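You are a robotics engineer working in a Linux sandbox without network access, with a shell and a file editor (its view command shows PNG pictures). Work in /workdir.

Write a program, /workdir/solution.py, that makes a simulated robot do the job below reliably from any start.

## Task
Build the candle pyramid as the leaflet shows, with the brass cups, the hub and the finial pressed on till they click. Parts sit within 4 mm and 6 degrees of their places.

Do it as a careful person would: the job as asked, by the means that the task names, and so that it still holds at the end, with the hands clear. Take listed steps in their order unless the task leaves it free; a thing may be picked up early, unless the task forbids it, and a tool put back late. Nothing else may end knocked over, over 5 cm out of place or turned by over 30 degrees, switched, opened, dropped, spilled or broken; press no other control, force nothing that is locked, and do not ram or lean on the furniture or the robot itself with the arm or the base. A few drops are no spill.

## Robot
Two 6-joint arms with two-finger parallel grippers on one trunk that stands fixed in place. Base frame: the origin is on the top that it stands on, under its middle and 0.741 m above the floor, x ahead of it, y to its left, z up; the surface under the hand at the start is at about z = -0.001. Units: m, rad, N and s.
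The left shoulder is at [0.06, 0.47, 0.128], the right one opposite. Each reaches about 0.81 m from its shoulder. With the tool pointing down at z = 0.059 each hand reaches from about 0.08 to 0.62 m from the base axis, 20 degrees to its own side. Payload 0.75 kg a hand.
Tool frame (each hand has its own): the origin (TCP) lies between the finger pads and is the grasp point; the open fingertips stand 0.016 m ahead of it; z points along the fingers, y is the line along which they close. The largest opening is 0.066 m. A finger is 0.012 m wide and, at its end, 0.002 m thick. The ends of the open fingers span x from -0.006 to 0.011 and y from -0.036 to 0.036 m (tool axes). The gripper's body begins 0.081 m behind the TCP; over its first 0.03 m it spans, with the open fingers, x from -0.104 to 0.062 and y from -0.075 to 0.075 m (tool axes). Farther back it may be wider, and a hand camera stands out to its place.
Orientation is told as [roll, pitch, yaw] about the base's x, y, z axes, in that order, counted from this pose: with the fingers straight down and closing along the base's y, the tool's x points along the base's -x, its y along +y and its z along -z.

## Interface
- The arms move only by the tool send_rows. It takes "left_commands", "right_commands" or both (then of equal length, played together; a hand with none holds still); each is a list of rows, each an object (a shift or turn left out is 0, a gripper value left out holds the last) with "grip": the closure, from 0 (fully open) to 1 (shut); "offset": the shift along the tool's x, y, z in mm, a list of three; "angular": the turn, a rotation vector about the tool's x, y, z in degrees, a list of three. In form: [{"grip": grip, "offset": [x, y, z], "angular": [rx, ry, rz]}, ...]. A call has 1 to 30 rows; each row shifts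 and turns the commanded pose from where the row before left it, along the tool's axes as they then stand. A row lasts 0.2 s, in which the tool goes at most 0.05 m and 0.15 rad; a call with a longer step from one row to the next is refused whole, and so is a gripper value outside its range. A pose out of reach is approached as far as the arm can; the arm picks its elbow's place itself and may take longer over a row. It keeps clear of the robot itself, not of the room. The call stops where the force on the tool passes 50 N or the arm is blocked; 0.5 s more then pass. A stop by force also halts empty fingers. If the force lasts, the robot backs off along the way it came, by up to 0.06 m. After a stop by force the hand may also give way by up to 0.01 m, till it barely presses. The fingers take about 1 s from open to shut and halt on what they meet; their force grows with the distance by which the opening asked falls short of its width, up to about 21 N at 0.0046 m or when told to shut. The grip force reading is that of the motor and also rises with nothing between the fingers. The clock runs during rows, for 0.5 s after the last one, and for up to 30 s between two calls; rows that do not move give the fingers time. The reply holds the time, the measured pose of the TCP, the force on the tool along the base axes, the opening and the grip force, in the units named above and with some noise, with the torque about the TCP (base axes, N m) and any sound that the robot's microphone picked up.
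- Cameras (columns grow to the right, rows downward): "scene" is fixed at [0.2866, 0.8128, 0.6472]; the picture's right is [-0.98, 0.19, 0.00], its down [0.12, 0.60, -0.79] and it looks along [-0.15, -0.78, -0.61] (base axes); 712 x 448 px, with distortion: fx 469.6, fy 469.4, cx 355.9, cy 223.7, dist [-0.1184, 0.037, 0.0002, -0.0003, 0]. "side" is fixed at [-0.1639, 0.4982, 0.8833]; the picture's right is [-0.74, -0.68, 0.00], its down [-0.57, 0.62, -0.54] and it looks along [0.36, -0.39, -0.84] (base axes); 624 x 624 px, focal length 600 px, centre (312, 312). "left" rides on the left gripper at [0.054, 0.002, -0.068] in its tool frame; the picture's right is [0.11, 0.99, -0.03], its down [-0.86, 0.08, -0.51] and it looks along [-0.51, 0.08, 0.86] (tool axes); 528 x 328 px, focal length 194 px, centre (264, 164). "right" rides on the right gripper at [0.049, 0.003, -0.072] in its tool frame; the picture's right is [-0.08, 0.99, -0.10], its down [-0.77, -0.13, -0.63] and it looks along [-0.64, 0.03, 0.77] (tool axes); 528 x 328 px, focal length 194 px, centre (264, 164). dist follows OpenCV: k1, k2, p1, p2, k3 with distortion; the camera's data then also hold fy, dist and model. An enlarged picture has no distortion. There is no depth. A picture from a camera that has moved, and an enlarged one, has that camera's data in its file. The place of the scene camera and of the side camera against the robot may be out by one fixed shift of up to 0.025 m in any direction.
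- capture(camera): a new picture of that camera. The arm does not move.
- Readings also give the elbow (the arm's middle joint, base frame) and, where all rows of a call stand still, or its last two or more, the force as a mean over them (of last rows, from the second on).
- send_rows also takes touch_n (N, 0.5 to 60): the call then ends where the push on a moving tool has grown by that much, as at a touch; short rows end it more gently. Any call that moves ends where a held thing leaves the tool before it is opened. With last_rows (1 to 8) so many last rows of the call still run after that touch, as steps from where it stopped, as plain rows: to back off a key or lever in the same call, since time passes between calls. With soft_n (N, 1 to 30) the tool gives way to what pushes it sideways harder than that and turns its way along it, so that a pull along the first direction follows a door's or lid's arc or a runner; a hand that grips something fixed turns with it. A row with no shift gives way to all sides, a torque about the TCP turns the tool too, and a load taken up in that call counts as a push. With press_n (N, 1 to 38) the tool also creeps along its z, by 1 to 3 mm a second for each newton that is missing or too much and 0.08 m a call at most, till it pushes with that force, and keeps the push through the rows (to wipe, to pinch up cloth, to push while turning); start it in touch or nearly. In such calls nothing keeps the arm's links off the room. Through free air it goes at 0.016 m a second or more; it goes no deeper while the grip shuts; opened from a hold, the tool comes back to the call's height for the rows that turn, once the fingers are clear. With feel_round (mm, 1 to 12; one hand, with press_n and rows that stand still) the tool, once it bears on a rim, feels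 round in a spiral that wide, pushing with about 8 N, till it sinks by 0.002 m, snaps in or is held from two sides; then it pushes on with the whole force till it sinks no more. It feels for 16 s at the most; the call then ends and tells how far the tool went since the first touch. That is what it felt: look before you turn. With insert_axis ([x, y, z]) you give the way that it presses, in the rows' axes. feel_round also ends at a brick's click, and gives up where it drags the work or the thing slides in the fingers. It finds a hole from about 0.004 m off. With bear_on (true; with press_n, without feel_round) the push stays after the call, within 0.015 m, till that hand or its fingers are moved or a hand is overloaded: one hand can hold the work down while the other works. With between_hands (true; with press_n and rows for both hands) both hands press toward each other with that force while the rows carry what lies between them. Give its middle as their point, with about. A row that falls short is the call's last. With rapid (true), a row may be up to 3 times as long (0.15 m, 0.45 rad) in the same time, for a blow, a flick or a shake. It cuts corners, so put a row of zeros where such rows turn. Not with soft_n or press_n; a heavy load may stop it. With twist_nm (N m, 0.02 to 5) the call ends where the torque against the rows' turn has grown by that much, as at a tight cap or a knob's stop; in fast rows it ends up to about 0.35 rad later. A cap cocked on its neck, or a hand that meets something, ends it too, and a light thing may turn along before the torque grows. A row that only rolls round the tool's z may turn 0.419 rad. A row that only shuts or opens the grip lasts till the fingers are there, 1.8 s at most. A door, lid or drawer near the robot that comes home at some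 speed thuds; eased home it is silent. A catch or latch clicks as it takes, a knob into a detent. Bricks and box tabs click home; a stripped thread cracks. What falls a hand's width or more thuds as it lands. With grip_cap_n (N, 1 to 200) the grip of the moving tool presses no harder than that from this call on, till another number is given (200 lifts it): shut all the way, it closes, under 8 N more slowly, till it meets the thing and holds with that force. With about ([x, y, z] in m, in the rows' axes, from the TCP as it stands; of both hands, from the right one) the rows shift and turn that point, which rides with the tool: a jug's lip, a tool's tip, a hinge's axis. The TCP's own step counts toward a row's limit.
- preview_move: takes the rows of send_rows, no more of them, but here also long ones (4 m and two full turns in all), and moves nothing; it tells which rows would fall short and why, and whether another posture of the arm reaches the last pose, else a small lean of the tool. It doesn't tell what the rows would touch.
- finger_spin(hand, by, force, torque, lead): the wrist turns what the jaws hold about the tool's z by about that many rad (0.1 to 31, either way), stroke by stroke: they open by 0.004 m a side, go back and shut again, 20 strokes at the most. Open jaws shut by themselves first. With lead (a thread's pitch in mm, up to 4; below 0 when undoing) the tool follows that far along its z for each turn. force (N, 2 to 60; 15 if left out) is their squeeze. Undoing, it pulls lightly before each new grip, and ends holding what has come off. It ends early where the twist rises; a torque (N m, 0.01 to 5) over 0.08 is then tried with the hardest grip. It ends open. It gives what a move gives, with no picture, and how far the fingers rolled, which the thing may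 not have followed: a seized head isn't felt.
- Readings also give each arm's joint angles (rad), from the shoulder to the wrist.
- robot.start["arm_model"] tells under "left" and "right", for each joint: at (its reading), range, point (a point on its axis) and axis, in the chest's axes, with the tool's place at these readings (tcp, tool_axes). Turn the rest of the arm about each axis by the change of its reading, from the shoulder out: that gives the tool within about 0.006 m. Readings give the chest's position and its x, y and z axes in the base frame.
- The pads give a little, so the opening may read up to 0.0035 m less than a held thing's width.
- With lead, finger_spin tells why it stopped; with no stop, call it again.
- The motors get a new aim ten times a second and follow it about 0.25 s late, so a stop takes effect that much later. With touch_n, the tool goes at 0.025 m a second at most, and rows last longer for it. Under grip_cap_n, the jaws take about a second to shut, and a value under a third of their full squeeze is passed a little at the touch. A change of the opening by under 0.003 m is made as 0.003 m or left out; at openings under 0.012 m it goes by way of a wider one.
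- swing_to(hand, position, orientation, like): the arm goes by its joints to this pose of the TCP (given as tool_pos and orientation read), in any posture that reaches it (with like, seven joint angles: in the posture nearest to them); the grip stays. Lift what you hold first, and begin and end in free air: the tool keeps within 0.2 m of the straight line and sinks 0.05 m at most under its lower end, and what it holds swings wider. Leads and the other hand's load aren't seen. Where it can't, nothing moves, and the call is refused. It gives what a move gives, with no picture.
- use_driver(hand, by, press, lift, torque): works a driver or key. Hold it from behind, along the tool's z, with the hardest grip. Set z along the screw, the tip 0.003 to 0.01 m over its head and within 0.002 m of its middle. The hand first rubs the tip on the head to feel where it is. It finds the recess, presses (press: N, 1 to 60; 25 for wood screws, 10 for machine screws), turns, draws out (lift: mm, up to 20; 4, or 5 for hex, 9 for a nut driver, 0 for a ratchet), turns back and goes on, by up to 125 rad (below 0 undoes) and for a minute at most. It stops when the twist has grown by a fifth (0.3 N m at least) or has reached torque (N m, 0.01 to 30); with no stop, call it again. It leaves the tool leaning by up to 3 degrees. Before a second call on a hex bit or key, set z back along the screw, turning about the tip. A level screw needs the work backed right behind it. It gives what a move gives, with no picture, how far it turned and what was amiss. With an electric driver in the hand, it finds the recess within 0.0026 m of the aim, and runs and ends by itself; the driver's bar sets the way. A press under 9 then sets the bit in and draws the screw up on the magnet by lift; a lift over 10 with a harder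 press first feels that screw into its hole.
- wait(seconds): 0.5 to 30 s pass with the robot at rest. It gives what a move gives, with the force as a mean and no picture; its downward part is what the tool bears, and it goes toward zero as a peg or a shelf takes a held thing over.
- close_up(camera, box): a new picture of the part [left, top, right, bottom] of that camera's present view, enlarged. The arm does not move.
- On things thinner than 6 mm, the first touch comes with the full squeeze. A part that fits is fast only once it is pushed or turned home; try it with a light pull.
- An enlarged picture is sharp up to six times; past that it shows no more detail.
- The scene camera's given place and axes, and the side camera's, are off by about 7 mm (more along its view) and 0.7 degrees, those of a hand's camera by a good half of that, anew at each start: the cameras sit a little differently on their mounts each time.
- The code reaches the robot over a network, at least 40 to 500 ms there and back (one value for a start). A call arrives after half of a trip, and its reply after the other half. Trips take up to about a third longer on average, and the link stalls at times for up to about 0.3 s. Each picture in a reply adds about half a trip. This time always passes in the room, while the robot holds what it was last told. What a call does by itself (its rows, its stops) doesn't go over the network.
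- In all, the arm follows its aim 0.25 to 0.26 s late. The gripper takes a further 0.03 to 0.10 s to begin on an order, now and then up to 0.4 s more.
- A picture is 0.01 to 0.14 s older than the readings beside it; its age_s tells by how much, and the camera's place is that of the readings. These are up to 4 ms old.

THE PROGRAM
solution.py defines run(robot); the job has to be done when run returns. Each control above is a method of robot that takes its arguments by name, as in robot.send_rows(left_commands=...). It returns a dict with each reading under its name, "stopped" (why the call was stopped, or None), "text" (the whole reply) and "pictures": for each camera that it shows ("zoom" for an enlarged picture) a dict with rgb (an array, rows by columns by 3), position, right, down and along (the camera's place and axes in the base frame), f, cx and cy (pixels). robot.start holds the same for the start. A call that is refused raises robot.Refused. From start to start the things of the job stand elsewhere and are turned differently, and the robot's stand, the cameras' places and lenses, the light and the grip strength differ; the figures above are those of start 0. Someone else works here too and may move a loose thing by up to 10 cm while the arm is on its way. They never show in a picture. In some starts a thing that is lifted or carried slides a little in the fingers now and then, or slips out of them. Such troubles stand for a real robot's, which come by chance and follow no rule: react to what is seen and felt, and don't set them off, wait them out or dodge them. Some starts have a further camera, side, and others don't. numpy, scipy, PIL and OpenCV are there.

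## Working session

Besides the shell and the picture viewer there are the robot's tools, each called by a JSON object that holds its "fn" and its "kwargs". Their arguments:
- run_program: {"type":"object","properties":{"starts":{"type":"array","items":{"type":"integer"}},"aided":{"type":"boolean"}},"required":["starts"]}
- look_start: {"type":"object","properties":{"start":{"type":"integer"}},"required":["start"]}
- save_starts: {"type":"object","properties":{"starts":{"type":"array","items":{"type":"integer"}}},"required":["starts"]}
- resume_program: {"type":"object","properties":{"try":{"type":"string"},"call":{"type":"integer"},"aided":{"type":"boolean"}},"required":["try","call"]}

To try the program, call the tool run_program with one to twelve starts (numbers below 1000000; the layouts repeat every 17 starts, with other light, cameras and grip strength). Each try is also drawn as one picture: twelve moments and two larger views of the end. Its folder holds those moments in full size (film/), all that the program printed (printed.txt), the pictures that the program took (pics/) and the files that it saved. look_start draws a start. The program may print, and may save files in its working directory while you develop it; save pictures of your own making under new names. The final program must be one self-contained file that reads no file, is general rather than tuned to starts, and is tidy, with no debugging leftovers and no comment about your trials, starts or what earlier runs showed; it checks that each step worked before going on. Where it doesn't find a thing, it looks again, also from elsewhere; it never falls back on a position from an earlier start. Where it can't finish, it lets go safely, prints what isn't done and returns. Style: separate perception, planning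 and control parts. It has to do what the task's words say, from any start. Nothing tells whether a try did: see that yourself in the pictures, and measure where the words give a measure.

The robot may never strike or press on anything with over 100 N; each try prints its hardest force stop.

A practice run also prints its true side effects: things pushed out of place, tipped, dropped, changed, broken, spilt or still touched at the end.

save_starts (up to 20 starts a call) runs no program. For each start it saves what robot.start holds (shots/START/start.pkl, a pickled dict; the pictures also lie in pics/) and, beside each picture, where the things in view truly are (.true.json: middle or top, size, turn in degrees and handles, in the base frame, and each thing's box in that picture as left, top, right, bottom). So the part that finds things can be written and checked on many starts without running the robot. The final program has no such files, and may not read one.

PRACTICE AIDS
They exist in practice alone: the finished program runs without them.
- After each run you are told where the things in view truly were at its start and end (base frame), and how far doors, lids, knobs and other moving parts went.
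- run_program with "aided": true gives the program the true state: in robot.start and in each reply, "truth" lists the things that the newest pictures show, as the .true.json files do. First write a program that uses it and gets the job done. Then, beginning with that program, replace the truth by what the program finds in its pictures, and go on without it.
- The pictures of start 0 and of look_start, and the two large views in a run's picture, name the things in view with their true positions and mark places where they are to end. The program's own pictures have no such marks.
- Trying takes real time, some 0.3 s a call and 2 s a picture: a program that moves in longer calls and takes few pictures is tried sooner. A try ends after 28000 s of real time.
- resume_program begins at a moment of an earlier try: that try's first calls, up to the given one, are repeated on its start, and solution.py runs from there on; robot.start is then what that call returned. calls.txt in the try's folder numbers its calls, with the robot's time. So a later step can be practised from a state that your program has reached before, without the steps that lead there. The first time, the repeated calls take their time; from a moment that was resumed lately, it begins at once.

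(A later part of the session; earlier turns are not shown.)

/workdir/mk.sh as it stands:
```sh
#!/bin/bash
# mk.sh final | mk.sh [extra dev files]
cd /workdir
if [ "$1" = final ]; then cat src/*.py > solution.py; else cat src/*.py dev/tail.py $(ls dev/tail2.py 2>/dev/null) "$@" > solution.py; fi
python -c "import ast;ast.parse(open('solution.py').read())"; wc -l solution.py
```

```bash
cd /workdir && cat src/j_job.py
```

```text
# ======================================================================================
# The job: looking round.
# ======================================================================================

OVERVIEW = ((130, 300, 130, 75), (150, 200, 130, 60), (260, 320, 140, 55), (400, 330, 130, 75), (450, 390, 130, 55),
            (410, 220, 130, 60), (280, 200, 130, 75), (540, 30, 230, 45))


class Lookout:
    """Moves the cameras about to calibrate the arms and to find things."""

    def __init__(self, robot):
        self.scene = Scene(robot.start)
        self.arms = [Arm(robot, self.scene, chain) for chain in self.scene.chains]
        self.base = self.scene.add(BASE)

    def other(self, arm):
        return self.arms[arm is self.arms[0]]

    def make_room(self, arm):
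        other = self.other(arm)
        if not other.load:
            other.go(parked(other.chain))

    def go(self, arm, goals):
        """Goes to the first of these joint angles to which there is a way."""
        self.make_room(arm)
        if not any(arm.go(goal) for goal in goals[:8]):
            raise Setback(f"the {arm.side} arm finds no free way")

    def park(self):
        for arm in 2 * sorted(self.arms, key=lambda arm: -arm.chain.pose()[1, 3] * SIDES[arm.side]):
            arm.go(parked(arm.chain))

    def face(self, arm, points, distance, elevation, unlike=(), without=()):
        """Brings the arm's camera to where it has a clear view of the points."""
        self.make_room(arm)
        eyes = [picture.pose()[:3, 3] for picture in unlike]
        self.go(arm, clear_views(Space(self.scene, arm.chain), points, self.scene.bodies(*without),
                                 self.scene.posture(), distance, elevation, eyes))
        if arm.chain.gap < FULL_GAP - 5 and not arm.load:
            arm.set_gap(FULL_GAP)

    def overlook(self, arm, place, half, elevation, unlike=()):
        """A picture of the square of this half width round a place on the table."""
        points = lattice(*(middle + np.linspace(-half, half, 5) for middle in place), [20])
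        self.face(arm, points, 300, elevation, unlike, self.scene.things)
        return arm.photograph(points)

    def find_base(self):
        pictures, self.base.lost = [], True
        for arm in self.arms * 3:
            pictures.append(self.overlook(arm, (320, 0), 200, 75, pictures))
            for pose in self.scene.finds(BASE, pictures[-1:], WORK_AREA, 1):
                close = arm.photograph(apply(pose, BASE.shape.skin))
                fits = [fit(BASE.shape, pose @ spin, doubt(3, 2), [close], []) for spin in spins(8)[:4]]
                pose, matches = max(fits, key=lambda result: quality(result[1]))
                self.base.put(None, levelled(pose), doubt((50, 50, 0.05), (0.02, 0.02, 20)))
                self.scene.belief.learn([sighting_of(self.base, match) for match in matches])
                return arm
        raise Setback("the base is not to be seen")

    def calibrate(self):
        self.park()
        first = self.find_base()
        for arm in (first, self.other(first)):
            good = 0
            self.make_room(arm)
            for _ in range(18):
                self.go(arm, calibration_views(self.scene, arm.chain, self.base))
                margin = 1.5 if good < 3 else 1.1
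                picture = arm.photograph(apply(self.base.pose(), margin * BASE.shape.skin))
                good += self.scene.observe(self.base, [picture]) > GOOD_MATCH
                if good == 11:
                    break
            else:
                raise Setback(f"the {arm.side} arm could not be calibrated")

    def overview(self):
        pictures = []
        for arm in self.arms:
            for x, y, half, elevation in OVERVIEW:
                pictures.append(self.overlook(arm, (x, y * SIDES[arm.side]), half, elevation, pictures[-2:]))
            arm.chain.gain = balance([picture.raw for picture in pictures[-len(OVERVIEW):]])
        return pictures

    def review(self):
        """Looks over the whole table, and finds the trays and each thing that is lost."""
        pictures = self.overview()
        for tray in self.scene.of(TRAY):
            if not tray.lost:
                self.scene.follow_tray(tray, pictures)
        lost = sorted((thing for thing in self.scene.things if thing.lost), key=lambda thing: -thing.setbacks)
        for kind in dict.fromkeys(thing.kind for thing in lost):
            self.find([thing for thing in lost if thing.kind is kind], pictures, WORK_AREA)

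    def find(self, things, pictures, area):
        """Finds lost things of one kind. One view can mislead, so a part that is only glimpsed gets more pictures."""
        self.scene.locate(things, pictures, area)
        for _ in range(3):
            glimpsed = [thing for thing in things if self.scene.only_glimpsed(thing, pictures)]
            if not glimpsed:
                return
            pictures += self.far_looks(glimpsed[0], 130)
            for thing in things:
                thing.lost = True
            self.scene.locate(things, pictures, area)

    def survey(self):
        """Finds all things; those that are easiest to tell come first, so that they explain their pixels."""
        if self.scene.things == [self.base]:
            for kind in (leaflet_kind(self.scene.chains[0].size), TRAY,
                         TURNTABLE, VANE, HUB, BEAM, PILLAR, CANDLE, FINIAL, CUP):
                for _ in range(kind.count):
                    self.scene.add(kind)
        self.review()
        for thing in self.scene.things:
            if thing.lost:
                self.suspect_mix_up(thing)
                raise Setback(f"a {thing.kind.name} is not to be seen")
        for thing in self.scene.things:
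            thing.setbacks = 0
        self.scene.add_rack()
        self.scene.surveyed = True

    def suspect_mix_up(self, thing):
        """A thing that stays lost may have been taken for another of its colour; those are sought anew, after it."""
        thing.setbacks += 1
        if thing.setbacks % 3 == 2:
            for other in self.scene.things:
                other.lost |= other.kind.colour == thing.kind.colour and other is not self.base

    def nearest(self, thing):
        """The free arm that is nearest to the thing."""
        return min(self.arms, key=lambda arm: (bool(arm.load), norm(arm.chain.shoulder()[:3, 3] - thing.centre())))

    def close_looks(self, arm, thing, count=2):
        points, pictures = scattered(thing.skin(), 40), []
        for _ in range(count):
            self.face(arm, points, 110 + thing.kind.shape.radius, 45, pictures, [thing])
            pictures.append(arm.photograph(points))
        return pictures

    def far_looks(self, thing, half):
        pictures = []
        for _ in range(3):
            pictures.append(self.overlook(self.nearest(thing), thing.centre()[:2], half, 65, pictures))
        return pictures

    def seek(self, thing, half):
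        """Looks for a lost thing in the square of this half width round its last place or, with None, everywhere."""
        if half is None:
            self.review()
        else:
            self.find([thing], self.far_looks(thing, half), area_round(thing, half))

    def inspect(self, thing):
        """Measures where a loose thing is and gives the pictures. If it is gone, searches ever more widely.

        Where one thing has been moved, a tray may have been too.
        """
        last_place = thing.centre()
        for half in (130, 220, None, 0)[min(thing.setbacks // 2, 2):]:
            if not thing.lost:
                thing.stir(1.5, 2)
                pictures = self.close_looks(self.nearest(thing), thing)
                match = self.scene.observe(thing, pictures)
                if match < SURE_MATCH and self.scene.locate([thing], pictures, area_round(thing, 40)):
                    match = self.scene.observe(thing, pictures)
                if match > (GOOD_MATCH + SURE_MATCH) / 2:
                    if norm(thing.centre() - last_place) > 20:
                        self.review()
                    return pictures
            thing.lost = True
            if half != 0:
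                self.seek(thing, half)
        raise Setback(f"the {thing.kind.name} is not to be seen")

    def check_pyramid(self):
        """Measures anew where the base stands and how the rotor is turned."""
        self.park()
        self.scene.respin(self.base, self.inspect(self.base), 8)
        for hub in self.scene.of(HUB):
            if hub.seat:
                self.scene.respin(hub, self.close_looks(self.nearest(hub), hub), 240)
```

```bash
cd /workdir && cat src/g_finding.py
```

```text
# ======================================================================================
# Perception: finding things and keeping track of them.
# ======================================================================================

WORK_AREA = np.array([(-20, -540), (700, 540)])
GOOD_MATCH, SURE_MATCH = 0.45, 0.68

Find = namedtuple("Find", "score pose")


def area_round(thing, half):
    return thing.centre()[:2] + np.array([[-half], [half]])


def ground_under(places, bodies):
    """The height of the table, or of a tray or the base, at these places."""
    points, heights = np.c_[places, np.full(len(places), 8.0)], np.zeros(len(places))
    for owner, shape, pose in bodies:
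        if owner and owner.kind in (BASE, TRAY):
            heights[shape.solids[0].distance(apply(inverse(pose), points)) < 0] = TRAY_HEIGHT
    return heights


class ColourHull:
    """Where, over an area of the table, the pictures show a kind's colour that no known body explains.

    With `on_base`, what stands out from the base's wood counts too.
    """

    def __init__(self, kind, pictures, area, bodies, on_base):
        self.kind, self.cell, self.on_base = kind, max(2.5, kind.shape.radius / 25), on_base
        self.border = int(kind.shape.radius / self.cell) + 6
        self.corner = area[0] - self.border * self.cell
        self.rows, self.columns = ((area[1] - area[0]) / self.cell).astype(int) + 2 * self.border
        self.places = self.corner + self.cell * lattice(range(self.rows), range(self.columns))
        self.raised = ground_under(self.places, bodies) > 0
        known = [body for body in bodies if body.owner is None or body.owner.kind.colour in (kind.colour, WHITE)]
        top = max(apply(pose, kind.shape.skin)[:, 2].max() for pose in kind.poses)
        self.heights = (np.arange(int(top / (2 * self.cell)) + 1) + 0.5) * 2 * self.cell
        layers = (len(self.heights), self.rows, self.columns)
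        votes, voters, least = (np.full(layers, value, np.float32) for value in (0.1, 0.3, 1.0))
        for picture in pictures:
            evidence = self.evidence(picture, known)
            for i, height in enumerate(self.heights):
                vote, voter = cv2.split(self.warp(evidence, picture, height))
                votes[i] += vote
                voters[i] += voter
                np.minimum(least[i], vote + 1 - voter, out=least[i])
        self.support = votes / voters
        self.solid = np.minimum(least, self.support)

    def evidence(self, picture, known):
        likeness, telling = map(np.float32, picture.colour_map(self.kind.colour))
        for body in known + picture.robot_screens():
            covered = picture.covered_by(body)
            if body.shape is BASE.shape and self.on_base and covered.any():
                tones = np.log(picture.image[covered] + DARK_LEVEL)
                likeness[covered] *= ramp(norm(contrast(tones - np.median(tones, 0)), axis=1), 0.35, 0.7)
            else:
                telling[covered] = 0
        row, column = np.indices(telling.shape)
        right, down, ahead = picture.pose()[2, :3]
        telling[right * (column - picture.centre[0]) + down * (row - picture.centre[1]) + ahead * picture.focal > 0] = 0
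        return cv2.merge([likeness * telling, telling])

    def warp(self, image, picture, height):
        grid = np.array([(0, self.cell, self.corner[0]), (self.cell, 0, self.corner[1]), (0, 0, height), (0, 0, 1)])
        lens = np.array([(picture.focal, 0, picture.centre[0]), (0, picture.focal, picture.centre[1]), (0, 0, 1)])
        return cv2.warpPerspective(image, lens @ inverse(picture.pose())[:3] @ grid, (self.columns, self.rows),
                                   flags=cv2.INTER_LINEAR | cv2.WARP_INVERSE_MAP)

    def lookup(self, volume, cells, points):
        layer = np.clip(points[:, 2] / (2 * self.cell), 0, len(self.heights) - 1).astype(int)
        row, column = np.round(points[:, :2] / self.cell).astype(int).T
        return volume.ravel()[cells[:, None] + (layer * self.rows + row) * self.columns + column].mean(1)

    def surround(self, pose):
        """Points close beside the shape as it is seen from above."""
        shape = self.kind.shape
        points = shape.centre + (shape.extent + 3 * self.cell) * dice.uniform(-1, 1, (6000, 3))
        points = points[(abs(shape.distance(points) - 2 * self.cell) < 0.5 * self.cell)
                        & (apply(pose, points)[:, 2] > 0)]
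        for height in (1e4, -1e4):
            points = points[~shape.hides(points, apply(inverse(pose), height * UP), self.cell)]
        return scattered(points, 30)

    def scores(self, rest):
        """How well the colour fills the shape but not its surroundings, for its turns and likely places."""
        kind = self.kind
        core = kind.filling[norm(kind.filling - kind.filling.mean(0), axis=1).argmin()]
        rest = shift(*-apply(rest, core)[:2], 0) @ rest
        cells = np.arange(self.rows * self.columns).reshape(self.rows, -1)
        cells = cells[self.border:-self.border, self.border:-self.border].ravel()
        cells = cells[self.raised[cells] == (apply(rest, kind.shape.skin)[:, 2].min() > 3)]
        cells = cells[self.lookup(self.support, cells, apply(rest, core[None])) > 0.35]
        poses = spins(1 if kind.symmetry > 2 and abs(rest[2, 2]) > 0.99 else 48) @ rest
        inside, beside = np.vstack([kind.filling[:20], scattered(kind.filling[:500], 15)]), self.surround(rest)
        scores = np.array([self.lookup(self.support, cells, apply(pose, inside))
                           - self.lookup(self.solid, cells, apply(pose, beside)) for pose in poses])
        return scores, poses, self.places[cells]

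    def guesses(self, count):
        """The likeliest poses at each of so many separate places."""
        tables = [self.scores(rest) for rest in self.kind.poses]
        for _ in range(count):
            scores, _, places = max(tables, key=lambda table: table[0].max(initial=0))
            best = scores.max(initial=0)
            if best < 0.15:
                return
            middle, found = places[scores.max(0).argmax()], []
            for scores, poses, places in tables:
                near = norm(places - middle, axis=1) < np.clip(0.6 * self.kind.shape.radius, 20, 45)
                here, scores[:, near] = scores * near, 0
                for _ in range(3):
                    if here.max(initial=0) > 0.65 * best:
                        i, j = np.unravel_index(here.argmax(), here.shape)
                        found.append(Find(here[i, j], shift(*places[j], 0) @ poses[i]))
                        here[np.cos((np.arange(len(poses)) - i) * 2 * math.pi / len(poses)) > 0.77] = 0
            yield sorted(found, key=lambda find: -find.score)[:12]


def refined(kind, guess, pictures, screens):
    """The guess fitted to the edges in its clearest pictures."""
    points = apply(guess.pose, kind.filling[:30])
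    clearest = sorted(pictures, key=lambda picture: -picture.shows(points, screens).mean() ** 2
                      * picture.focal / norm(picture.pose()[:3, 3] - points[0]))[:3]
    slack = max(3, kind.shape.radius / 20)
    height, tilt = (20, 4) if kind is BASE else (3, 5) if kind.pinches else (0.5, 0.5)
    covariance = level_doubt(kind, guess.pose, (slack, slack, height), (tilt, tilt, 20 if kind.symmetry > 2 else 5))
    pose, matches = fit(kind.shape, guess.pose, covariance, clearest, screens)
    return Find(quality(matches) + 0.2 * (guess.score - 0.6) - 2 * buried_share(kind, pose, screens), pose)


def buried_share(kind, pose, bodies):
    """How much of a lying part would be inside a tray or the base; an upright one may stand in a hole."""
    points = apply(pose, kind.filling[:300])
    return sum((shape.solids[0].distance(apply(inverse(at), points)) < -2).mean() for owner, shape, at in bodies
               if owner.kind in (BASE, TRAY) and abs(pose[2, 2]) < 0.5)


def overlap(shape, pose, other):
    return (shape.distance(apply(inverse(other) @ pose, shape.skin)) < 2).mean() > 0.05


class Scene:
    """Both arms and all the things that have been found."""

    def __init__(self, start):
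        self.belief, self.things = Belief(), []
        size = Unknown(self.belief, np.ones(1), np.diag([0.05 ** 2]))
        self.chains = [Chain(self.belief, side, size, start) for side in SIDES]
        for chain in self.chains:
            chain.gain = balance([chain.lens["rgb"]])
        self.surveyed = False

    def posture(self):
        return {chain: (chain.joints, chain.gap) for chain in self.chains}

    def of(self, kind):
        return [thing for thing in self.things if thing.kind is kind]

    def bodies(self, *without):
        return [thing.body() for thing in self.things if thing not in without and not thing.lost]

    def with_riders(self, thing):
        """The thing and all that is built on it."""
        return [thing] + [rider for other in self.things if other.parent is thing for rider in self.with_riders(other)]

    def add(self, kind):
        self.things.append(Thing(self.belief, kind))
        return self.things[-1]

    def add_rack(self):
        """Puts the rack, which the vanes hide, at that end of a tray where they stand."""
        middle = np.median([vane.pose()[:3, 3] for vane in self.of(VANE)], 0)
        tray, pose = min(((tray, tray.pose() @ spin) for tray in self.of(TRAY) for spin in spins(2)),
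                         key=lambda option: norm(apply(option[1], RACK.shape.centre) - middle))
        self.add(RACK).put(tray, pose, doubt(1, 1))

    def doubt_in(self, picture, thing):
        slope = thing.jacobian_in(picture)
        return slope @ self.belief.covariance @ slope.T + doubt(0.3, 0.1)

    def observe_rotor(self, hub, vanes, pictures):
        """The vanes hide the hub's holes, but show within their play how it is turned."""
        shape = Shape(HUB.shape.solids + [Block(apply(vane.seat.place @ VANE_DROOP, solid.corners))
                                          for vane in vanes for solid in VANE.shape.solids[1:]],
                      [HUB.shape.holes], grain=20)
        _, matches = fit(shape, hub.pose(), self.doubt_in(pictures[0], hub), pictures, self.bodies(hub, *vanes))
        if quality(matches) > 0.8 * GOOD_MATCH:
            self.belief.learn([sighting_of(hub, match, doubt(2, (3, 3, 1))) for match in matches])

    def observe(self, thing, pictures):
        """Looks for the thing about where it should be, learns from what is seen and tells the quality."""
        if vanes := [vane for vane in self.of(VANE) if vane.seat and vane.parent is thing]:
            self.observe_rotor(thing, vanes, pictures)
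        shape, screens = thing.kind.shape, self.bodies(thing)
        covariance = self.doubt_in(pictures[0], thing)
        pose, matches = fit(shape, thing.pose(), covariance, pictures, screens)
        if thing.parent in self.chains:
            gross_slip = thing.slip_doubt(2.5)
            slipped, rivals = fit(shape, thing.pose(), covariance + gross_slip, pictures, screens)
            if quality(rivals) > max(GOOD_MATCH, quality(matches) + 0.1):
                pose = slipped
                thing.loosen(gross_slip)
        matches = [snap([outline], doubt(0.7, 0.7, shift(*shape.centre)), np.zeros(6), 3)[1][0]
                   for outline in outlines_of(shape, pose, pictures, screens)]
        if quality(matches) > GOOD_MATCH:
            self.belief.learn([sighting_of(thing, match) for match in matches if quality([match]) > 0.7 * GOOD_MATCH])
        return quality(matches)

    def spread(self, thing, other):
        """How unsure it is, sideways, where the thing's origin lies against the other thing."""
        posture = self.posture()
        slope = (adjoint(shift(*-thing.pose()[:3, 3])) @ (thing.jacobian(posture) - other.jacobian(posture)))[:2]
        return math.sqrt(np.linalg.eigvalsh(slope @ self.belief.covariance @ slope.T)[-1])

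    def respin(self, thing, pictures, count):
        """Picks, of so many turns about its axis, the one at which the thing and its riders match the pictures."""
        riders, pose = self.with_riders(thing), thing.pose()
        screens, places = self.bodies(*riders), [inverse(pose) @ rider.pose() for rider in riders]

        def score(spin):
            outlines = [outline for rider, place in zip(riders, places)
                        for outline in outlines_of(rider.kind.shape, pose @ spin @ place, pictures, screens, 3.0)]
            return sum(outline.scores(np.zeros((1, 6)), 2)[0] - 0.3 * outline.weights.sum() for outline in outlines)

        thing.put(thing.parent, pose @ max(spins(count), key=score), doubt(1, (0.3, 0.3, 1.5)))
        self.observe(thing, pictures)

    def finds(self, kind, pictures, area, count, without=()):
        """Up to so many poses, best first, at which the pictures show a thing of this kind that is not yet known."""
        screens = self.bodies(*without)
        stands = [body for chain in self.chains for body in chain.stand()]
        found, chosen = [], []
        for guesses in ColourHull(kind, pictures, area, screens + stands, self.surveyed).guesses(2 * count + 8):
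            found.append(max((refined(kind, guess, pictures, screens) for guess in guesses),
                             key=lambda find: find.score))
            chosen = []
            for find in sorted(found, key=lambda find: -find.score):
                if find.score > GOOD_MATCH and not any(overlap(kind.shape, find.pose, other.pose) for other in chosen):
                    chosen.append(find)
            if len(found) > count and sum(find.score > SURE_MATCH for find in chosen) >= count:
                break
        return [find.pose for find in chosen[:count]]

    def locate(self, things, pictures, area):
        """Finds things of one kind afresh; tells whether the pictures show them all."""
        kind, riders = things[0].kind, [rider for thing in things for rider in self.with_riders(thing)]
        poses = self.finds(kind, pictures, area, len(things), riders)
        for thing, pose in zip(things, poses):
            thing.put(None, pose, level_doubt(kind, pose, 2, 3))
        return len(poses) == len(things)

    def only_glimpsed(self, thing, pictures):
        """Whether this is a part that was found although no two of the pictures show half of it."""
        if thing.lost or not thing.kind.pinches:
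            return False
        points, screens = scattered(thing.skin(), 40), self.bodies(thing)
        return sum(picture.shows(points, screens).mean() > 0.5 for picture in pictures) < 2

    def follow_tray(self, tray, pictures):
        """Finds a tray anew; if it has been moved, what it carries has gone along."""
        cargo = [thing for thing in self.things if thing.kind.pinches and not (thing.parent or thing.lost)
                 and ground_under(thing.centre()[None, :2], [tray.body()])[0]]
        for pose in self.finds(TRAY, pictures, area_round(tray, 120), 1, self.with_riders(tray)):
            move = max((pose @ spin @ inverse(tray.pose()) for spin in spins(2)), key=np.trace)
            if norm(apply(move, tray.skin()) - tray.skin(), axis=1).max() > 8:
                for thing in (tray, *cargo):
                    thing.put(None, move @ thing.pose(), doubt(2, 2))
```

```bash
cd /workdir && nproc && ./mk.sh && cd dev && (timeout 560 python mock.py 3 2>&1 | tail -8); cd .. && ./mk.sh final
```

```text
2
2490 solution.py
3 calls 1001 sim 1880 s cpu 32 turL pilL pilL beaR ~3(0s) ~4(0s) cupL [r19] cupL [l19] cupL [l20] cupL canL canL canL canL hubR [r0] vanR vanR vanR vanR ~7(0s) vanR vanR finR [l10]
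2348 solution.py
```

```bash
cd /workdir && wc -l solution.py && cat src/*.py | cmp - solution.py && echo same && awk 'length>120' solution.py | wc -l && ls runs | tail -5
```

```text
2348 solution.py
same
0
036_start89
036_start92
036_start93
036_start97
036_start99
```

{"fn": "run_program", "kwargs": {"starts": [77,83,85,86,87,90,95,98,106,123,125,131]}}

```text
start 77: the program ran to its end; ended at 2329 s after 1175 calls; force stops 0; side effects: none; picture: runs/038_start77/film.png
truly, at the start (base frame, m): pyramid base middle [0.329, 0.044, 0.021], turned -103.0 degrees; turntable middle [0.503, 0.29, 0.075], turned -21.0 degrees; turned pillar middle [0.487, 0.36, 0.061], turned 16.0 degrees; turned pillar middle [0.448, 0.204, 0.061], turned -49.0 degrees; cross beam middle [0.133, -0.198, 0.006], turned -11.0 degrees; slim red candle middle [0.383, 0.386, 0.031], turned 115.0 degrees; slim red candle middle [0.37, 0.334, 0.031], turned 55.0 degrees; slim red candle middle [0.357, 0.282, 0.031], turned -108.0 degrees; slim red candle middle [0.344, 0.229, 0.031], turned 79.0 degrees; wooden vane middle [0.346, -0.157, 0.025], turned 78.0 degrees; wooden vane middle [0.323, -0.27, 0.025], turned -102.0 degrees; wooden vane middle [0.394, -0.167, 0.025], turned 78.0 degrees; wooden vane middle [0.371, -0.279, 0.025], turned -102.0 degrees; wooden vane middle [0.442, -0.176, 0.025], turned 78.0 degrees; wooden vane middle [0.419, -0.289, 0.025], turned -102.0 degrees; brass candle cup middle [0.259, 0.381, 0.004], turned 1.0 degrees
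truly, at the end (base frame, m): pyramid base middle [0.329, 0.044, 0.021], turned -103.0 degrees; turntable middle [0.329, 0.044, 0.08], turned -166.0 degrees; turned pillar middle [0.342, 0.098, 0.061], turned -42.0 degrees; turned pillar middle [0.317, -0.01, 0.061], turned -123.0 degrees; cross beam middle [0.329, 0.044, 0.12], turned -103.0 degrees; slim red candle middle [0.29, 0.106, 0.046], turned -109.0 degrees; slim red candle middle [0.267, 0.005, 0.046], turned 42.0 degrees; slim red candle middle [0.392, 0.083, 0.046], turned 61.0 degrees; slim red candle middle [0.369, -0.019, 0.046], turned -113.0 degrees; wooden vane middle [0.272, 0.04, 0.152], turned -176.0 degrees; wooden vane middle [0.362, -0.003, 0.153], turned -56.0 degrees; wooden vane middle [0.387, 0.049, 0.152], turned 4.0 degrees; wooden vane middle [0.304, -0.007, 0.153], turned -116.0 degrees; wooden vane middle [0.354, 0.096, 0.152], turned 64.0 degrees; wooden vane middle [0.297, 0.092, 0.152], turned 124.0 degrees; brass candle cup middle [0.369, -0.019, 0.012], turned -56.0 degrees
The pyramid is built; 6 clicks were heard.

start 83: the program ran to its end; ended at 2713 s after 1324 calls; force stops 0; side effects: none; picture: runs/038_start83/film.png
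truly, at the start (base frame, m): pyramid base middle [0.37, 0.037, 0.029], turned -109.0 degrees; turntable middle [0.478, 0.301, 0.085], turned -125.0 degrees; turned pillar middle [0.464, 0.376, 0.07], turned -90.0 degrees; turned pillar middle [0.48, 0.212, 0.07], turned 34.0 degrees; cross beam middle [0.124, -0.286, 0.005], turned -72.0 degrees; slim red candle middle [0.356, 0.365, 0.039], turned 79.0 degrees; slim red candle middle [0.361, 0.311, 0.039], turned -108.0 degrees; slim red candle middle [0.367, 0.256, 0.039], turned -124.0 degrees; slim red candle middle [0.372, 0.201, 0.039], turned -103.0 degrees; wooden vane middle [0.368, -0.197, 0.034], turned 83.0 degrees; wooden vane middle [0.354, -0.313, 0.034], turned -97.0 degrees; wooden vane middle [0.418, -0.203, 0.034], turned 83.0 degrees; wooden vane middle [0.404, -0.319, 0.034], turned -97.0 degrees; wooden vane middle [0.468, -0.208, 0.034], turned 83.0 degrees; wooden vane middle [0.454, -0.325, 0.034], turned -97.0 degrees; brass candle cup middle [0.116, 0.204, 0.012], turned -85.0 degrees
truly, at the end (base frame, m): pyramid base middle [0.369, 0.038, 0.029], turned -109.0 degrees; turntable middle [0.369, 0.037, 0.089], turned -66.0 degrees; turned pillar middle [0.388, 0.091, 0.07], turned 57.0 degrees; turned pillar middle [0.35, -0.016, 0.07], turned 75.0 degrees; cross beam middle [0.369, 0.037, 0.13], turned -110.0 degrees; slim red candle middle [0.302, 0.006, 0.054], turned 134.0 degrees; slim red candle middle [0.402, -0.03, 0.054], turned -8.0 degrees; slim red candle middle [0.437, 0.07, 0.054], turned 142.0 degrees; slim red candle middle [0.337, 0.106, 0.054], turned -3.0 degrees; wooden vane middle [0.337, -0.013, 0.162], turned -123.0 degrees; wooden vane middle [0.311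, 0.038, 0.163], turned 177.0 degrees; wooden vane middle [0.342, 0.088, 0.164], turned 117.0 degrees; wooden vane middle [0.396, -0.016, 0.162], turned -63.0 degrees; wooden vane middle [0.427, 0.033, 0.163], turned -3.0 degrees; wooden vane middle [0.4, 0.085, 0.164], turned 57.0 degrees; brass candle cup middle [0.302, 0.005, 0.02], turned -74.0 degrees
The pyramid is built; 6 clicks were heard.

start 85: the program ran to its end; ended at 3087 s after 1522 calls; force stops 0; side effects: none; picture: runs/038_start85/film.png
truly, at the start (base frame, m): pyramid base middle [0.394, 0.059, 0.03], turned 122.0 degrees; turntable middle [0.38, 0.367, 0.087], turned 88.0 degrees; turned pillar middle [0.408, 0.422, 0.072], turned -36.0 degrees; turned pillar middle [0.417, 0.254, 0.072], turned 3.0 degrees; cross beam middle [0.207, -0.161, 0.005], turned 85.0 degrees; slim red candle middle [0.297, 0.416, 0.04], turned 99.0 degrees; slim red candle middle [0.3, 0.36, 0.04], turned 123.0 degrees; slim red candle middle [0.303, 0.304, 0.04], turned -135.0 degrees; slim red candle middle [0.306, 0.248, 0.04], turned -129.0 degrees; wooden vane middle [0.394, -0.13, 0.035], turned 91.0 degrees; wooden vane middle [0.397, -0.25, 0.035], turned -89.0 degrees; wooden vane middle [0.445, -0.129, 0.035], turned 91.0 degrees; wooden vane middle [0.448, -0.248, 0.035], turned -89.0 degrees; wooden vane middle [0.497, -0.128, 0.035], turned 91.0 degrees; wooden vane middle [0.499, -0.247, 0.035], turned -89.0 degrees; brass candle cup middle [0.237, 0.413, 0.021], turned -44.0 degrees
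truly, at the end (base frame, m): pyramid base middle [0.394, 0.061, 0.03], turned 122.0 degrees; turntable middle [0.394, 0.062, 0.092], turned -127.0 degrees; turned pillar middle [0.363, 0.11, 0.072], turned -65.0 degrees; turned pillar middle [0.425, 0.012, 0.072], turned 22.0 degrees; cross beam middle [0.394, 0.062, 0.134], turned -58.0 degrees; slim red candle middle [0.411, 0.136, 0.056], turned -48.0 degrees; slim red candle middle [0.32, 0.078, 0.056], turned -25.0 degrees; slim red candle middle [0.469, 0.044, 0.056], turned -133.0 degrees; slim red candle middle [0.377, -0.014, 0.056], turned 173.0 degrees; wooden vane middle [0.334, 0.066, 0.167], turned 178.0 degrees; wooden vane middle [0.426, 0.114, 0.166], turned 57.0 degrees; wooden vane middle [0.362, 0.013, 0.168], turned -122.0 degrees; wooden vane middle [0.453, 0.061, 0.167], turned -3.0 degrees; wooden vane middle [0.366, 0.116, 0.166], turned 117.0 degrees; wooden vane middle [0.421, 0.01, 0.168], turned -63.0 degrees; brass candle cup middle [0.32, 0.078, 0.021], turned 94.0 degrees
The pyramid is built; 6 clicks were heard.

start 86: the program ran to its end; ended at 2276 s after 1228 calls; force stops 0; side effects: none; picture: runs/038_start86/film.png
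truly, at the start (base frame, m): pyramid base middle [0.333, 0.013, 0.031], turned -97.0 degrees; turntable middle [0.411, 0.293, 0.093], turned -86.0 degrees; turned pillar middle [0.418, 0.362, 0.077], turned -173.0 degrees; turned pillar middle [0.41, 0.179, 0.077], turned -74.0 degrees; cross beam middle [0.136, -0.143, 0.004], turned -92.0 degrees; slim red candle middle [0.297, 0.367, 0.042], turned -148.0 degrees; slim red candle middle [0.295, 0.306, 0.042], turned -78.0 degrees; slim red candle middle [0.292, 0.245, 0.042], turned 99.0 degrees; slim red candle middle [0.289, 0.184, 0.042], turned 149.0 degrees; wooden vane middle [0.337, -0.186, 0.036], turned 88.0 degrees; wooden vane middle [0.331, -0.316, 0.036], turned -92.0 degrees; wooden vane middle [0.393, -0.189, 0.036], turned 88.0 degrees; wooden vane middle [0.387, -0.319, 0.036], turned -92.0 degrees; wooden vane middle [0.448, -0.191, 0.036], turned 88.0 degrees; wooden vane middle [0.443, -0.321, 0.036], turned -92.0 degrees; brass candle cup middle [0.232, 0.37, 0.021], turned 97.0 degrees
truly, at the end (base frame, m): pyramid base middle [0.332, 0.014, 0.031], turned -97.0 degrees; turntable middle [0.332, 0.014, 0.098], turned -2.0 degrees; turned pillar middle [0.339, 0.077, 0.077], turned -44.0 degrees; turned pillar middle [0.324, -0.049, 0.077], turned -65.0 degrees; cross beam middle [0.331, 0.014, 0.144], turned 83.0 degrees; slim red candle middle [0.266, -0.037, 0.059], turned -37.0 degrees; slim red candle middle [0.397, 0.065, 0.059], turned 170.0 degrees; slim red candle middle [0.281, 0.079, 0.059], turned 137.0 degrees; slim red candle middle [0.383, -0.052, 0.059], turned -115.0 degrees; wooden vane middle [0.268, 0.007, 0.18], turned -174.0 degrees; wooden vane middle [0.397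, 0.02, 0.18], turned 6.0 degrees; wooden vane middle [0.359, 0.072, 0.18], turned 66.0 degrees; wooden vane middle [0.306, -0.046, 0.18], turned -114.0 degrees; wooden vane middle [0.295, 0.066, 0.18], turned 126.0 degrees; wooden vane middle [0.37, -0.039, 0.18], turned -54.0 degrees; brass candle cup middle [0.266, -0.037, 0.022], turned -168.0 degrees
The pyramid is built; 6 clicks were heard.

start 87: the program ran to its end; ended at 2429 s after 1190 calls; force stops 0; side effects: none; picture: runs/038_start87/film.png
truly, at the start (base frame, m): pyramid base middle [0.288, 0.028, 0.026], turned -100.0 degrees; turntable middle [0.388, 0.305, 0.088], turned 179.0 degrees; turned pillar middle [0.402, 0.383, 0.072], turned -119.0 degrees; turned pillar middle [0.383, 0.199, 0.072], turned 38.0 degrees; cross beam middle [0.09, -0.233, 0.01], turned 151.0 degrees; slim red candle middle [0.28, 0.396, 0.037], turned -75.0 degrees; slim red candle middle [0.273, 0.334, 0.037], turned -120.0 degrees; slim red candle middle [0.267, 0.273, 0.037], turned -109.0 degrees; slim red candle middle [0.26, 0.211, 0.037], turned 69.0 degrees; wooden vane middle [0.3, -0.187, 0.031], turned 93.0 degrees; wooden vane middle [0.307, -0.319, 0.031], turned -87.0 degrees; wooden vane middle [0.357, -0.184, 0.031], turned 93.0 degrees; wooden vane middle [0.363, -0.316, 0.031], turned -87.0 degrees; wooden vane middle [0.413, -0.182, 0.031], turned 93.0 degrees; wooden vane middle [0.42, -0.314, 0.031], turned -87.0 degrees; brass candle cup middle [0.025, 0.223, 0.006], turned -87.0 degrees
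truly, at the end (base frame, m): pyramid base middle [0.288, 0.029, 0.026], turned -99.0 degrees; turntable middle [0.288, 0.028, 0.093], turned -72.0 degrees; turned pillar middle [0.298, 0.092, 0.072], turned -8.0 degrees; turned pillar middle [0.277, -0.035, 0.072], turned -18.0 degrees; cross beam middle [0.288, 0.028, 0.14], turned 81.0 degrees; slim red candle middle [0.356, 0.078, 0.054], turned -24.0 degrees; slim red candle middle [0.238, 0.097, 0.055], turned 21.0 degrees; slim red candle middle [0.337, -0.04, 0.054], turned -13.0 degrees; slim red candle middle [0.219, -0.02, 0.054], turned -135.0 degrees; wooden vane middle [0.222, 0.025, 0.177], turned -177.0 degrees; wooden vane middle [0.258, -0.031, 0.177], turned -117.0 degrees; wooden vane middle [0.354, 0.032, 0.177], turned 3.0 degrees; wooden vane middle [0.252, 0.083, 0.177], turned 123.0 degrees; wooden vane middle [0.317, 0.087, 0.177], turned 63.0 degrees; wooden vane middle [0.324, -0.027, 0.177], turned -57.0 degrees; brass candle cup middle [0.337, -0.04, 0.016], turned -74.0 degrees
The pyramid is built; 6 clicks were heard.

start 90: the program ran to its end; ended at 2701 s after 1347 calls; force stops 0; side effects: none; picture: runs/038_start90/film.png
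truly, at the start (base frame, m): pyramid base middle [0.297, 0.053, 0.033], turned -88.0 degrees; turntable middle [0.375, 0.327, 0.095], turned -87.0 degrees; turned pillar middle [0.401, 0.391, 0.079], turned -90.0 degrees; turned pillar middle [0.408, 0.207, 0.079], turned 128.0 degrees; cross beam middle [0.25, -0.126, 0.024], turned -51.0 degrees; slim red candle middle [0.279, 0.385, 0.044], turned -14.0 degrees; slim red candle middle [0.282, 0.324, 0.044], turned -16.0 degrees; slim red candle middle [0.285, 0.263, 0.044], turned -29.0 degrees; slim red candle middle [0.287, 0.202, 0.044], turned 176.0 degrees; wooden vane middle [0.356, -0.134, 0.038], turned 92.0 degrees; wooden vane middle [0.361, -0.265, 0.038], turned -88.0 degrees; wooden vane middle [0.412, -0.132, 0.038], turned 92.0 degrees; wooden vane middle [0.417, -0.263, 0.038], turned -88.0 degrees; wooden vane middle [0.467, -0.13, 0.038], turned 92.0 degrees; wooden vane middle [0.473, -0.26, 0.038], turned -88.0 degrees; brass candle cup middle [0.059, 0.216, 0.013], turned -157.0 degrees
truly, at the end (base frame, m): pyramid base middle [0.297, 0.054, 0.033], turned -88.0 degrees; turntable middle [0.297, 0.053, 0.1], turned 66.0 degrees; turned pillar middle [0.3, -0.01, 0.079], turned -132.0 degrees; turned pillar middle [0.294, 0.117, 0.079], turned -65.0 degrees; cross beam middle [0.297, 0.053, 0.146], turned -87.0 degrees; slim red candle middle [0.359, -0.003, 0.061], turned -132.0 degrees; slim red candle middle [0.235, 0.11, 0.061], turned -58.0 degrees; slim red candle middle [0.24, -0.008, 0.061], turned -27.0 degrees; slim red candle middle [0.353, 0.115, 0.061], turned 43.0 degrees; wooden vane middle [0.335, 0.0, 0.182], turned -55.0 degrees; wooden vane middle [0.363, 0.059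, 0.182], turned 5.0 degrees; wooden vane middle [0.232, 0.048, 0.183], turned -175.0 degrees; wooden vane middle [0.27, -0.006, 0.183], turned -115.0 degrees; wooden vane middle [0.26, 0.107, 0.182], turned 125.0 degrees; wooden vane middle [0.325, 0.113, 0.182], turned 65.0 degrees; brass candle cup middle [0.353, 0.115, 0.023], turned -5.0 degrees
Trying again, as a leaflet is not to be seen.
The pyramid is built; 6 clicks were heard.

start 95: the program ran to its end; ended at 2320 s after 1338 calls; force stops 0; side effects: none; picture: runs/038_start95/film.png
truly, at the start (base frame, m): pyramid base middle [0.405, 0.039, 0.029], turned 75.0 degrees; turntable middle [0.457, 0.274, 0.087], turned -159.0 degrees; turned pillar middle [0.487, 0.368, 0.072], turned -123.0 degrees; turned pillar middle [0.461, 0.198, 0.072], turned -178.0 degrees; cross beam middle [0.107, -0.098, 0.016], turned 125.0 degrees; slim red candle middle [0.374, 0.385, 0.04], turned 103.0 degrees; slim red candle middle [0.366, 0.328, 0.04], turned -39.0 degrees; slim red candle middle [0.358, 0.272, 0.04], turned 14.0 degrees; slim red candle middle [0.349, 0.215, 0.04], turned 5.0 degrees; wooden vane middle [0.287, -0.16, 0.034], turned 90.0 degrees; wooden vane middle [0.286, -0.282, 0.034], turned -90.0 degrees; wooden vane middle [0.339, -0.16, 0.034], turned 90.0 degrees; wooden vane middle [0.338, -0.282, 0.034], turned -90.0 degrees; wooden vane middle [0.391, -0.16, 0.034], turned 90.0 degrees; wooden vane middle [0.39, -0.283, 0.034], turned -90.0 degrees; brass candle cup middle [0.181, 0.303, 0.011], turned -3.0 degrees
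truly, at the end (base frame, m): pyramid base middle [0.404, 0.04, 0.029], turned 75.0 degrees; turntable middle [0.403, 0.041, 0.092], turned -68.0 degrees; turned pillar middle [0.419, 0.098, 0.072], turned 103.0 degrees; turned pillar middle [0.389, -0.017, 0.072], turned -147.0 degrees; cross beam middle [0.404, 0.041, 0.135], turned 75.0 degrees; slim red candle middle [0.365, 0.108, 0.055], turned 14.0 degrees; slim red candle middle [0.336, 0.001, 0.055], turned -69.0 degrees; slim red candle middle [0.471, 0.08, 0.055], turned -119.0 degrees; slim red candle middle [0.443, -0.027, 0.055], turned 65.0 degrees; wooden vane middle [0.431, -0.012, 0.17], turned -62.0 degrees; wooden vane middle [0.374, 0.096, 0.168], turned 118.0 degrees; wooden vane middle [0.463, 0.04, 0.169], turned -2.0 degrees; wooden vane middle [0.37, -0.01, 0.169], turned -122.0 degrees; wooden vane middle [0.435, 0.094, 0.169], turned 58.0 degrees; wooden vane middle [0.342, 0.044, 0.168], turned 178.0 degrees; brass candle cup middle [0.336, 0.001, 0.02], turned 152.0 degrees
The pyramid is built; 6 clicks were heard.

start 98: the program ran to its end; ended at 2450 s after 1325 calls; force stops 0; side effects: none; picture: runs/038_start98/film.png
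truly, at the start (base frame, m): pyramid base middle [0.242, 0.026, 0.029], turned -166.0 degrees; turntable middle [0.396, 0.25, 0.085], turned -66.0 degrees; turned pillar middle [0.391, 0.34, 0.071], turned -118.0 degrees; turned pillar middle [0.367, 0.176, 0.071], turned -126.0 degrees; cross beam middle [0.195, -0.125, 0.022], turned -51.0 degrees; slim red candle middle [0.282, 0.355, 0.039], turned 103.0 degrees; slim red candle middle [0.275, 0.301, 0.039], turned -180.0 degrees; slim red candle middle [0.267, 0.246, 0.039], turned 45.0 degrees; slim red candle middle [0.259, 0.192, 0.039], turned -79.0 degrees; wooden vane middle [0.333, -0.182, 0.034], turned 80.0 degrees; wooden vane middle [0.313, -0.298, 0.034], turned -100.0 degrees; wooden vane middle [0.383, -0.191, 0.034], turned 80.0 degrees; wooden vane middle [0.363, -0.306, 0.034], turned -100.0 degrees; wooden vane middle [0.432, -0.199, 0.034], turned 80.0 degrees; wooden vane middle [0.412, -0.315, 0.034], turned -100.0 degrees; brass candle cup middle [0.16, 0.345, 0.012], turned -171.0 degrees
truly, at the end (base frame, m): pyramid base middle [0.242, 0.025, 0.029], turned -166.0 degrees; turntable middle [0.243, 0.025, 0.09], turned -7.0 degrees; turned pillar middle [0.298, 0.038, 0.071], turned -15.0 degrees; turned pillar middle [0.187, 0.012, 0.071], turned -129.0 degrees; cross beam middle [0.242, 0.025, 0.131], turned -166.0 degrees; slim red candle middle [0.306, -0.014, 0.055], turned 176.0 degrees; slim red candle middle [0.178, 0.064, 0.055], turned 73.0 degrees; slim red candle middle [0.203, -0.039, 0.055], turned 177.0 degrees; slim red candle middle [0.281, 0.089, 0.055], turned 135.0 degrees; wooden vane middle [0.186, 0.013, 0.164], turned -168.0 degrees; wooden vane middle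 [0.301, 0.037, 0.163], turned 12.0 degrees; wooden vane middle [0.262, 0.08, 0.164], turned 72.0 degrees; wooden vane middle [0.282, -0.019, 0.163], turned -48.0 degrees; wooden vane middle [0.204, 0.068, 0.164], turned 132.0 degrees; wooden vane middle [0.225, -0.031, 0.164], turned -108.0 degrees; brass candle cup middle [0.178, 0.064, 0.02], turned -174.0 degrees
Trying again, as the cup is not under the fingers.
The pyramid is built; 6 clicks were heard.

start 106: the program ran to its end; ended at 3149 s after 1461 calls; force stops 0; side effects: none; picture: runs/038_start106/film.png
truly, at the start (base frame, m): pyramid base middle [0.371, 0.094, 0.026], turned -70.0 degrees; turntable middle [0.458, 0.352, 0.08], turned 89.0 degrees; turned pillar middle [0.48, 0.413, 0.067], turned -82.0 degrees; turned pillar middle [0.455, 0.254, 0.067], turned 119.0 degrees; cross beam middle [0.174, -0.102, 0.002], turned 103.0 degrees; slim red candle middle [0.375, 0.429, 0.036], turned 71.0 degrees; slim red candle middle [0.367, 0.376, 0.036], turned -155.0 degrees; slim red candle middle [0.358, 0.323, 0.036], turned -148.0 degrees; slim red candle middle [0.35, 0.27, 0.036], turned -100.0 degrees; wooden vane middle [0.351, -0.122, 0.031], turned 89.0 degrees; wooden vane middle [0.35, -0.237, 0.031], turned -91.0 degrees; wooden vane middle [0.4, -0.123, 0.031], turned 89.0 degrees; wooden vane middle [0.398, -0.238, 0.031], turned -91.0 degrees; wooden vane middle [0.449, -0.124, 0.031], turned 89.0 degrees; wooden vane middle [0.447, -0.238, 0.031], turned -91.0 degrees; brass candle cup middle [0.082, 0.343, 0.009], turned -35.0 degrees
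truly, at the end (base frame, m): pyramid base middle [0.368, 0.096, 0.026], turned -70.0 degrees; turntable middle [0.367, 0.096, 0.085], turned 91.0 degrees; turned pillar middle [0.387, 0.044, 0.067], turned 134.0 degrees; turned pillar middle [0.349, 0.148, 0.067], turned 5.0 degrees; cross beam middle [0.368, 0.096, 0.125], turned 110.0 degrees; slim red candle middle [0.301, 0.126, 0.051], turned -179.0 degrees; slim red candle middle [0.434, 0.065, 0.051], turned 104.0 degrees; slim red candle middle [0.338, 0.029, 0.051], turned -99.0 degrees; slim red candle middle [0.398, 0.162, 0.051], turned 55.0 degrees; wooden vane middle [0.327, 0.138, 0.156], turned 135.0 degrees; wooden vane middle [0.422, 0.112, 0.157], turned 15.0 degrees; wooden vane middle [0.312, 0.083, 0.157], turned -165.0 degrees; wooden vane middle [0.352, 0.043, 0.158], turned -105.0 degrees; wooden vane middle [0.407, 0.057, 0.158], turned -45.0 degrees; wooden vane middle [0.382, 0.153, 0.156], turned 75.0 degrees; brass candle cup middle [0.398, 0.162, 0.018], turned 120.0 degrees
Trying again, as the vane does not go in.
The pyramid is built; 6 clicks were heard.

start 123: the program ran to its end; ended at 2619 s after 1422 calls; force stops 0; side effects: none; picture: runs/038_start123/film.png
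truly, at the start (base frame, m): pyramid base middle [0.371, 0.094, 0.026], turned -70.0 degrees; turntable middle [0.458, 0.352, 0.08], turned 89.0 degrees; turned pillar middle [0.48, 0.413, 0.067], turned -82.0 degrees; turned pillar middle [0.455, 0.254, 0.067], turned 119.0 degrees; cross beam middle [0.174, -0.102, 0.002], turned 103.0 degrees; slim red candle middle [0.375, 0.429, 0.036], turned 71.0 degrees; slim red candle middle [0.367, 0.376, 0.036], turned -155.0 degrees; slim red candle middle [0.358, 0.323, 0.036], turned -148.0 degrees; slim red candle middle [0.35, 0.27, 0.036], turned -100.0 degrees; wooden vane middle [0.351, -0.123, 0.031], turned 89.0 degrees; wooden vane middle [0.35, -0.237, 0.031], turned -91.0 degrees; wooden vane middle [0.4, -0.123, 0.031], turned 89.0 degrees; wooden vane middle [0.398, -0.238, 0.031], turned -91.0 degrees; wooden vane middle [0.449, -0.124, 0.031], turned 89.0 degrees; wooden vane middle [0.447, -0.238, 0.031], turned -91.0 degrees; brass candle cup middle [0.082, 0.343, 0.009], turned -35.0 degrees
truly, at the end (base frame, m): pyramid base middle [0.374, 0.094, 0.026], turned -71.0 degrees; turntable middle [0.374, 0.094, 0.085], turned -55.0 degrees; turned pillar middle [0.355, 0.146, 0.067], turned -62.0 degrees; turned pillar middle [0.392, 0.042, 0.067], turned -39.0 degrees; cross beam middle [0.374, 0.094, 0.125], turned 109.0 degrees; slim red candle middle [0.308, 0.126, 0.051], turned 105.0 degrees; slim red candle middle [0.342, 0.028, 0.051], turned -150.0 degrees; slim red candle middle [0.439, 0.062, 0.051], turned 68.0 degrees; slim red candle middle [0.405, 0.159, 0.051], turned 174.0 degrees; wooden vane middle [0.347, 0.144, 0.157], turned 120.0 degrees; wooden vane middle [0.403,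 0.045, 0.157], turned -60.0 degrees; wooden vane middle [0.404, 0.144, 0.156], turned 60.0 degrees; wooden vane middle [0.346, 0.046, 0.158], turned -120.0 degrees; wooden vane middle [0.432, 0.094, 0.156], turned 0.0 degrees; wooden vane middle [0.318, 0.095, 0.158], turned 180.0 degrees; brass candle cup middle [0.405, 0.16, 0.018], turned 75.0 degrees
Trying again, as stopped in row 13 (right hand): the held thing left the tool; the commanded pose is now the measured one.
Trying again, as there is no way to bring the vane to its place.
Trying again, as there is no way to bring the vane to its place.
The pyramid is built; 6 clicks were heard.

start 125: the program ran to its end; ended at 3000 s after 1558 calls; force stops 0; side effects: none; picture: runs/038_start125/film.png
truly, at the start (base frame, m): pyramid base middle [0.386, 0.055, 0.025], turned -76.0 degrees; turntable middle [0.383, 0.315, 0.084], turned 153.0 degrees; turned pillar middle [0.383, 0.413, 0.069], turned -85.0 degrees; turned pillar middle [0.386, 0.237, 0.069], turned 63.0 degrees; cross beam middle [0.216, -0.207, 0.009], turned 132.0 degrees; slim red candle middle [0.266, 0.412, 0.035], turned 73.0 degrees; slim red candle middle [0.267, 0.353, 0.035], turned 128.0 degrees; slim red candle middle [0.268, 0.294, 0.035], turned 119.0 degrees; slim red candle middle [0.269, 0.235, 0.035], turned -170.0 degrees; wooden vane middle [0.399, -0.129, 0.029], turned 103.0 degrees; wooden vane middle [0.428, -0.251, 0.029], turned -77.0 degrees; wooden vane middle [0.452, -0.117, 0.029], turned 103.0 degrees; wooden vane middle [0.48, -0.239, 0.029], turned -77.0 degrees; wooden vane middle [0.504, -0.105, 0.029], turned 103.0 degrees; wooden vane middle [0.532, -0.227, 0.029], turned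 -77.0 degrees; brass candle cup middle [0.156, 0.25, 0.006], turned 78.0 degrees
truly, at the end (base frame, m): pyramid base middle [0.386, 0.054, 0.025], turned -76.0 degrees; turntable middle [0.385, 0.055, 0.089], turned 135.0 degrees; turned pillar middle [0.371, 0.113, 0.069], turned 17.0 degrees; turned pillar middle [0.4, -0.005, 0.069], turned 75.0 degrees; cross beam middle [0.385, 0.055, 0.133], turned 103.0 degrees; slim red candle middle [0.317, 0.096, 0.052], turned -18.0 degrees; slim red candle middle [0.454, 0.013, 0.052], turned 116.0 degrees; slim red candle middle [0.344, -0.015, 0.052], turned -152.0 degrees; slim red candle middle [0.427, 0.123, 0.052], turned 84.0 degrees; wooden vane middle [0.322, 0.06, 0.168], turned 176.0 degrees; wooden vane middle [0.35, 0.004, 0.169], turned -124.0 degrees; wooden vane middle [0.419, 0.108, 0.168], turned 56.0 degrees; wooden vane middle [0.356, 0.112, 0.167], turned 116.0 degrees; wooden vane middle [0.447, 0.052, 0.169], turned -4.0 degrees; wooden vane middle [0.412, 0.0, 0.169], turned -64.0 degrees; brass candle cup middle [0.344, -0.014, 0.015], turned 91.0 degrees
The pyramid is built; 6 clicks were heard.

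start 131: the program ran to its end; ended at 3498 s after 1738 calls; force stops 0; side effects: none; picture: runs/038_start131/film.png
truly, at the start (base frame, m): pyramid base middle [0.36, -0.004, 0.023], turned 49.0 degrees; turntable middle [0.403, 0.263, 0.081], turned 36.0 degrees; turned pillar middle [0.464, 0.327, 0.066], turned -12.0 degrees; turned pillar middle [0.427, 0.159, 0.066], turned 140.0 degrees; cross beam middle [0.081, -0.231, -0.003], turned 80.0 degrees; slim red candle middle [0.352, 0.351, 0.033], turned -114.0 degrees; slim red candle middle [0.34, 0.295, 0.033], turned 76.0 degrees; slim red candle middle [0.328, 0.239, 0.033], turned 148.0 degrees; slim red candle middle [0.315, 0.183, 0.033], turned 93.0 degrees; wooden vane middle [0.306, -0.214, 0.028], turned 71.0 degrees; wooden vane middle [0.266, -0.33, 0.028], turned -109.0 degrees; wooden vane middle [0.355, -0.231, 0.028], turned 71.0 degrees; wooden vane middle [0.315, -0.347, 0.028], turned -109.0 degrees; wooden vane middle [0.405, -0.248, 0.028], turned 71.0 degrees; wooden vane middle [0.365, -0.365, 0.028], turned -109.0 degrees; brass candle cup middle [0.124, 0.346, 0.005], turned 179.0 degrees
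truly, at the end (base frame, m): pyramid base middle [0.36, -0.004, 0.023], turned 49.0 degrees; turntable middle [0.361, -0.005, 0.086], turned 128.0 degrees; turned pillar middle [0.321, -0.049, 0.066], turned 79.0 degrees; turned pillar middle [0.399, 0.041, 0.066], turned 159.0 degrees; cross beam middle [0.36, -0.005, 0.129], turned 49.0 degrees; slim red candle middle [0.355, 0.075, 0.049], turned 146.0 degrees; slim red candle middle [0.439, 0.002, 0.049], turned -149.0 degrees; slim red candle middle [0.282, -0.01, 0.049], turned 107.0 degrees; slim red candle middle [0.366, -0.082, 0.05], turned 170.0 degrees; wooden vane middle [0.3, 0.0, 0.164], turned 174.0 degrees; wooden vane middle [0.386, -0.062, 0.162], turned -66.0 degrees; wooden vane middle [0.325, -0.056, 0.163], turned -126.0 degrees; wooden vane middle [0.397, 0.043, 0.164], turned 54.0 degrees; wooden vane middle [0.422, -0.012, 0.163], turned -6.0 degrees; wooden vane middle [0.336, 0.05, 0.165], turned 114.0 degrees; brass candle cup middle [0.366, -0.082, 0.014], turned 36.0 degrees
Trying again, as stopped in row 8 (right hand): the held thing left the tool; the commanded pose is now the measured one.
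Trying again, as the cup has left the fingers.
The pyramid is built; 6 clicks were heard.
```

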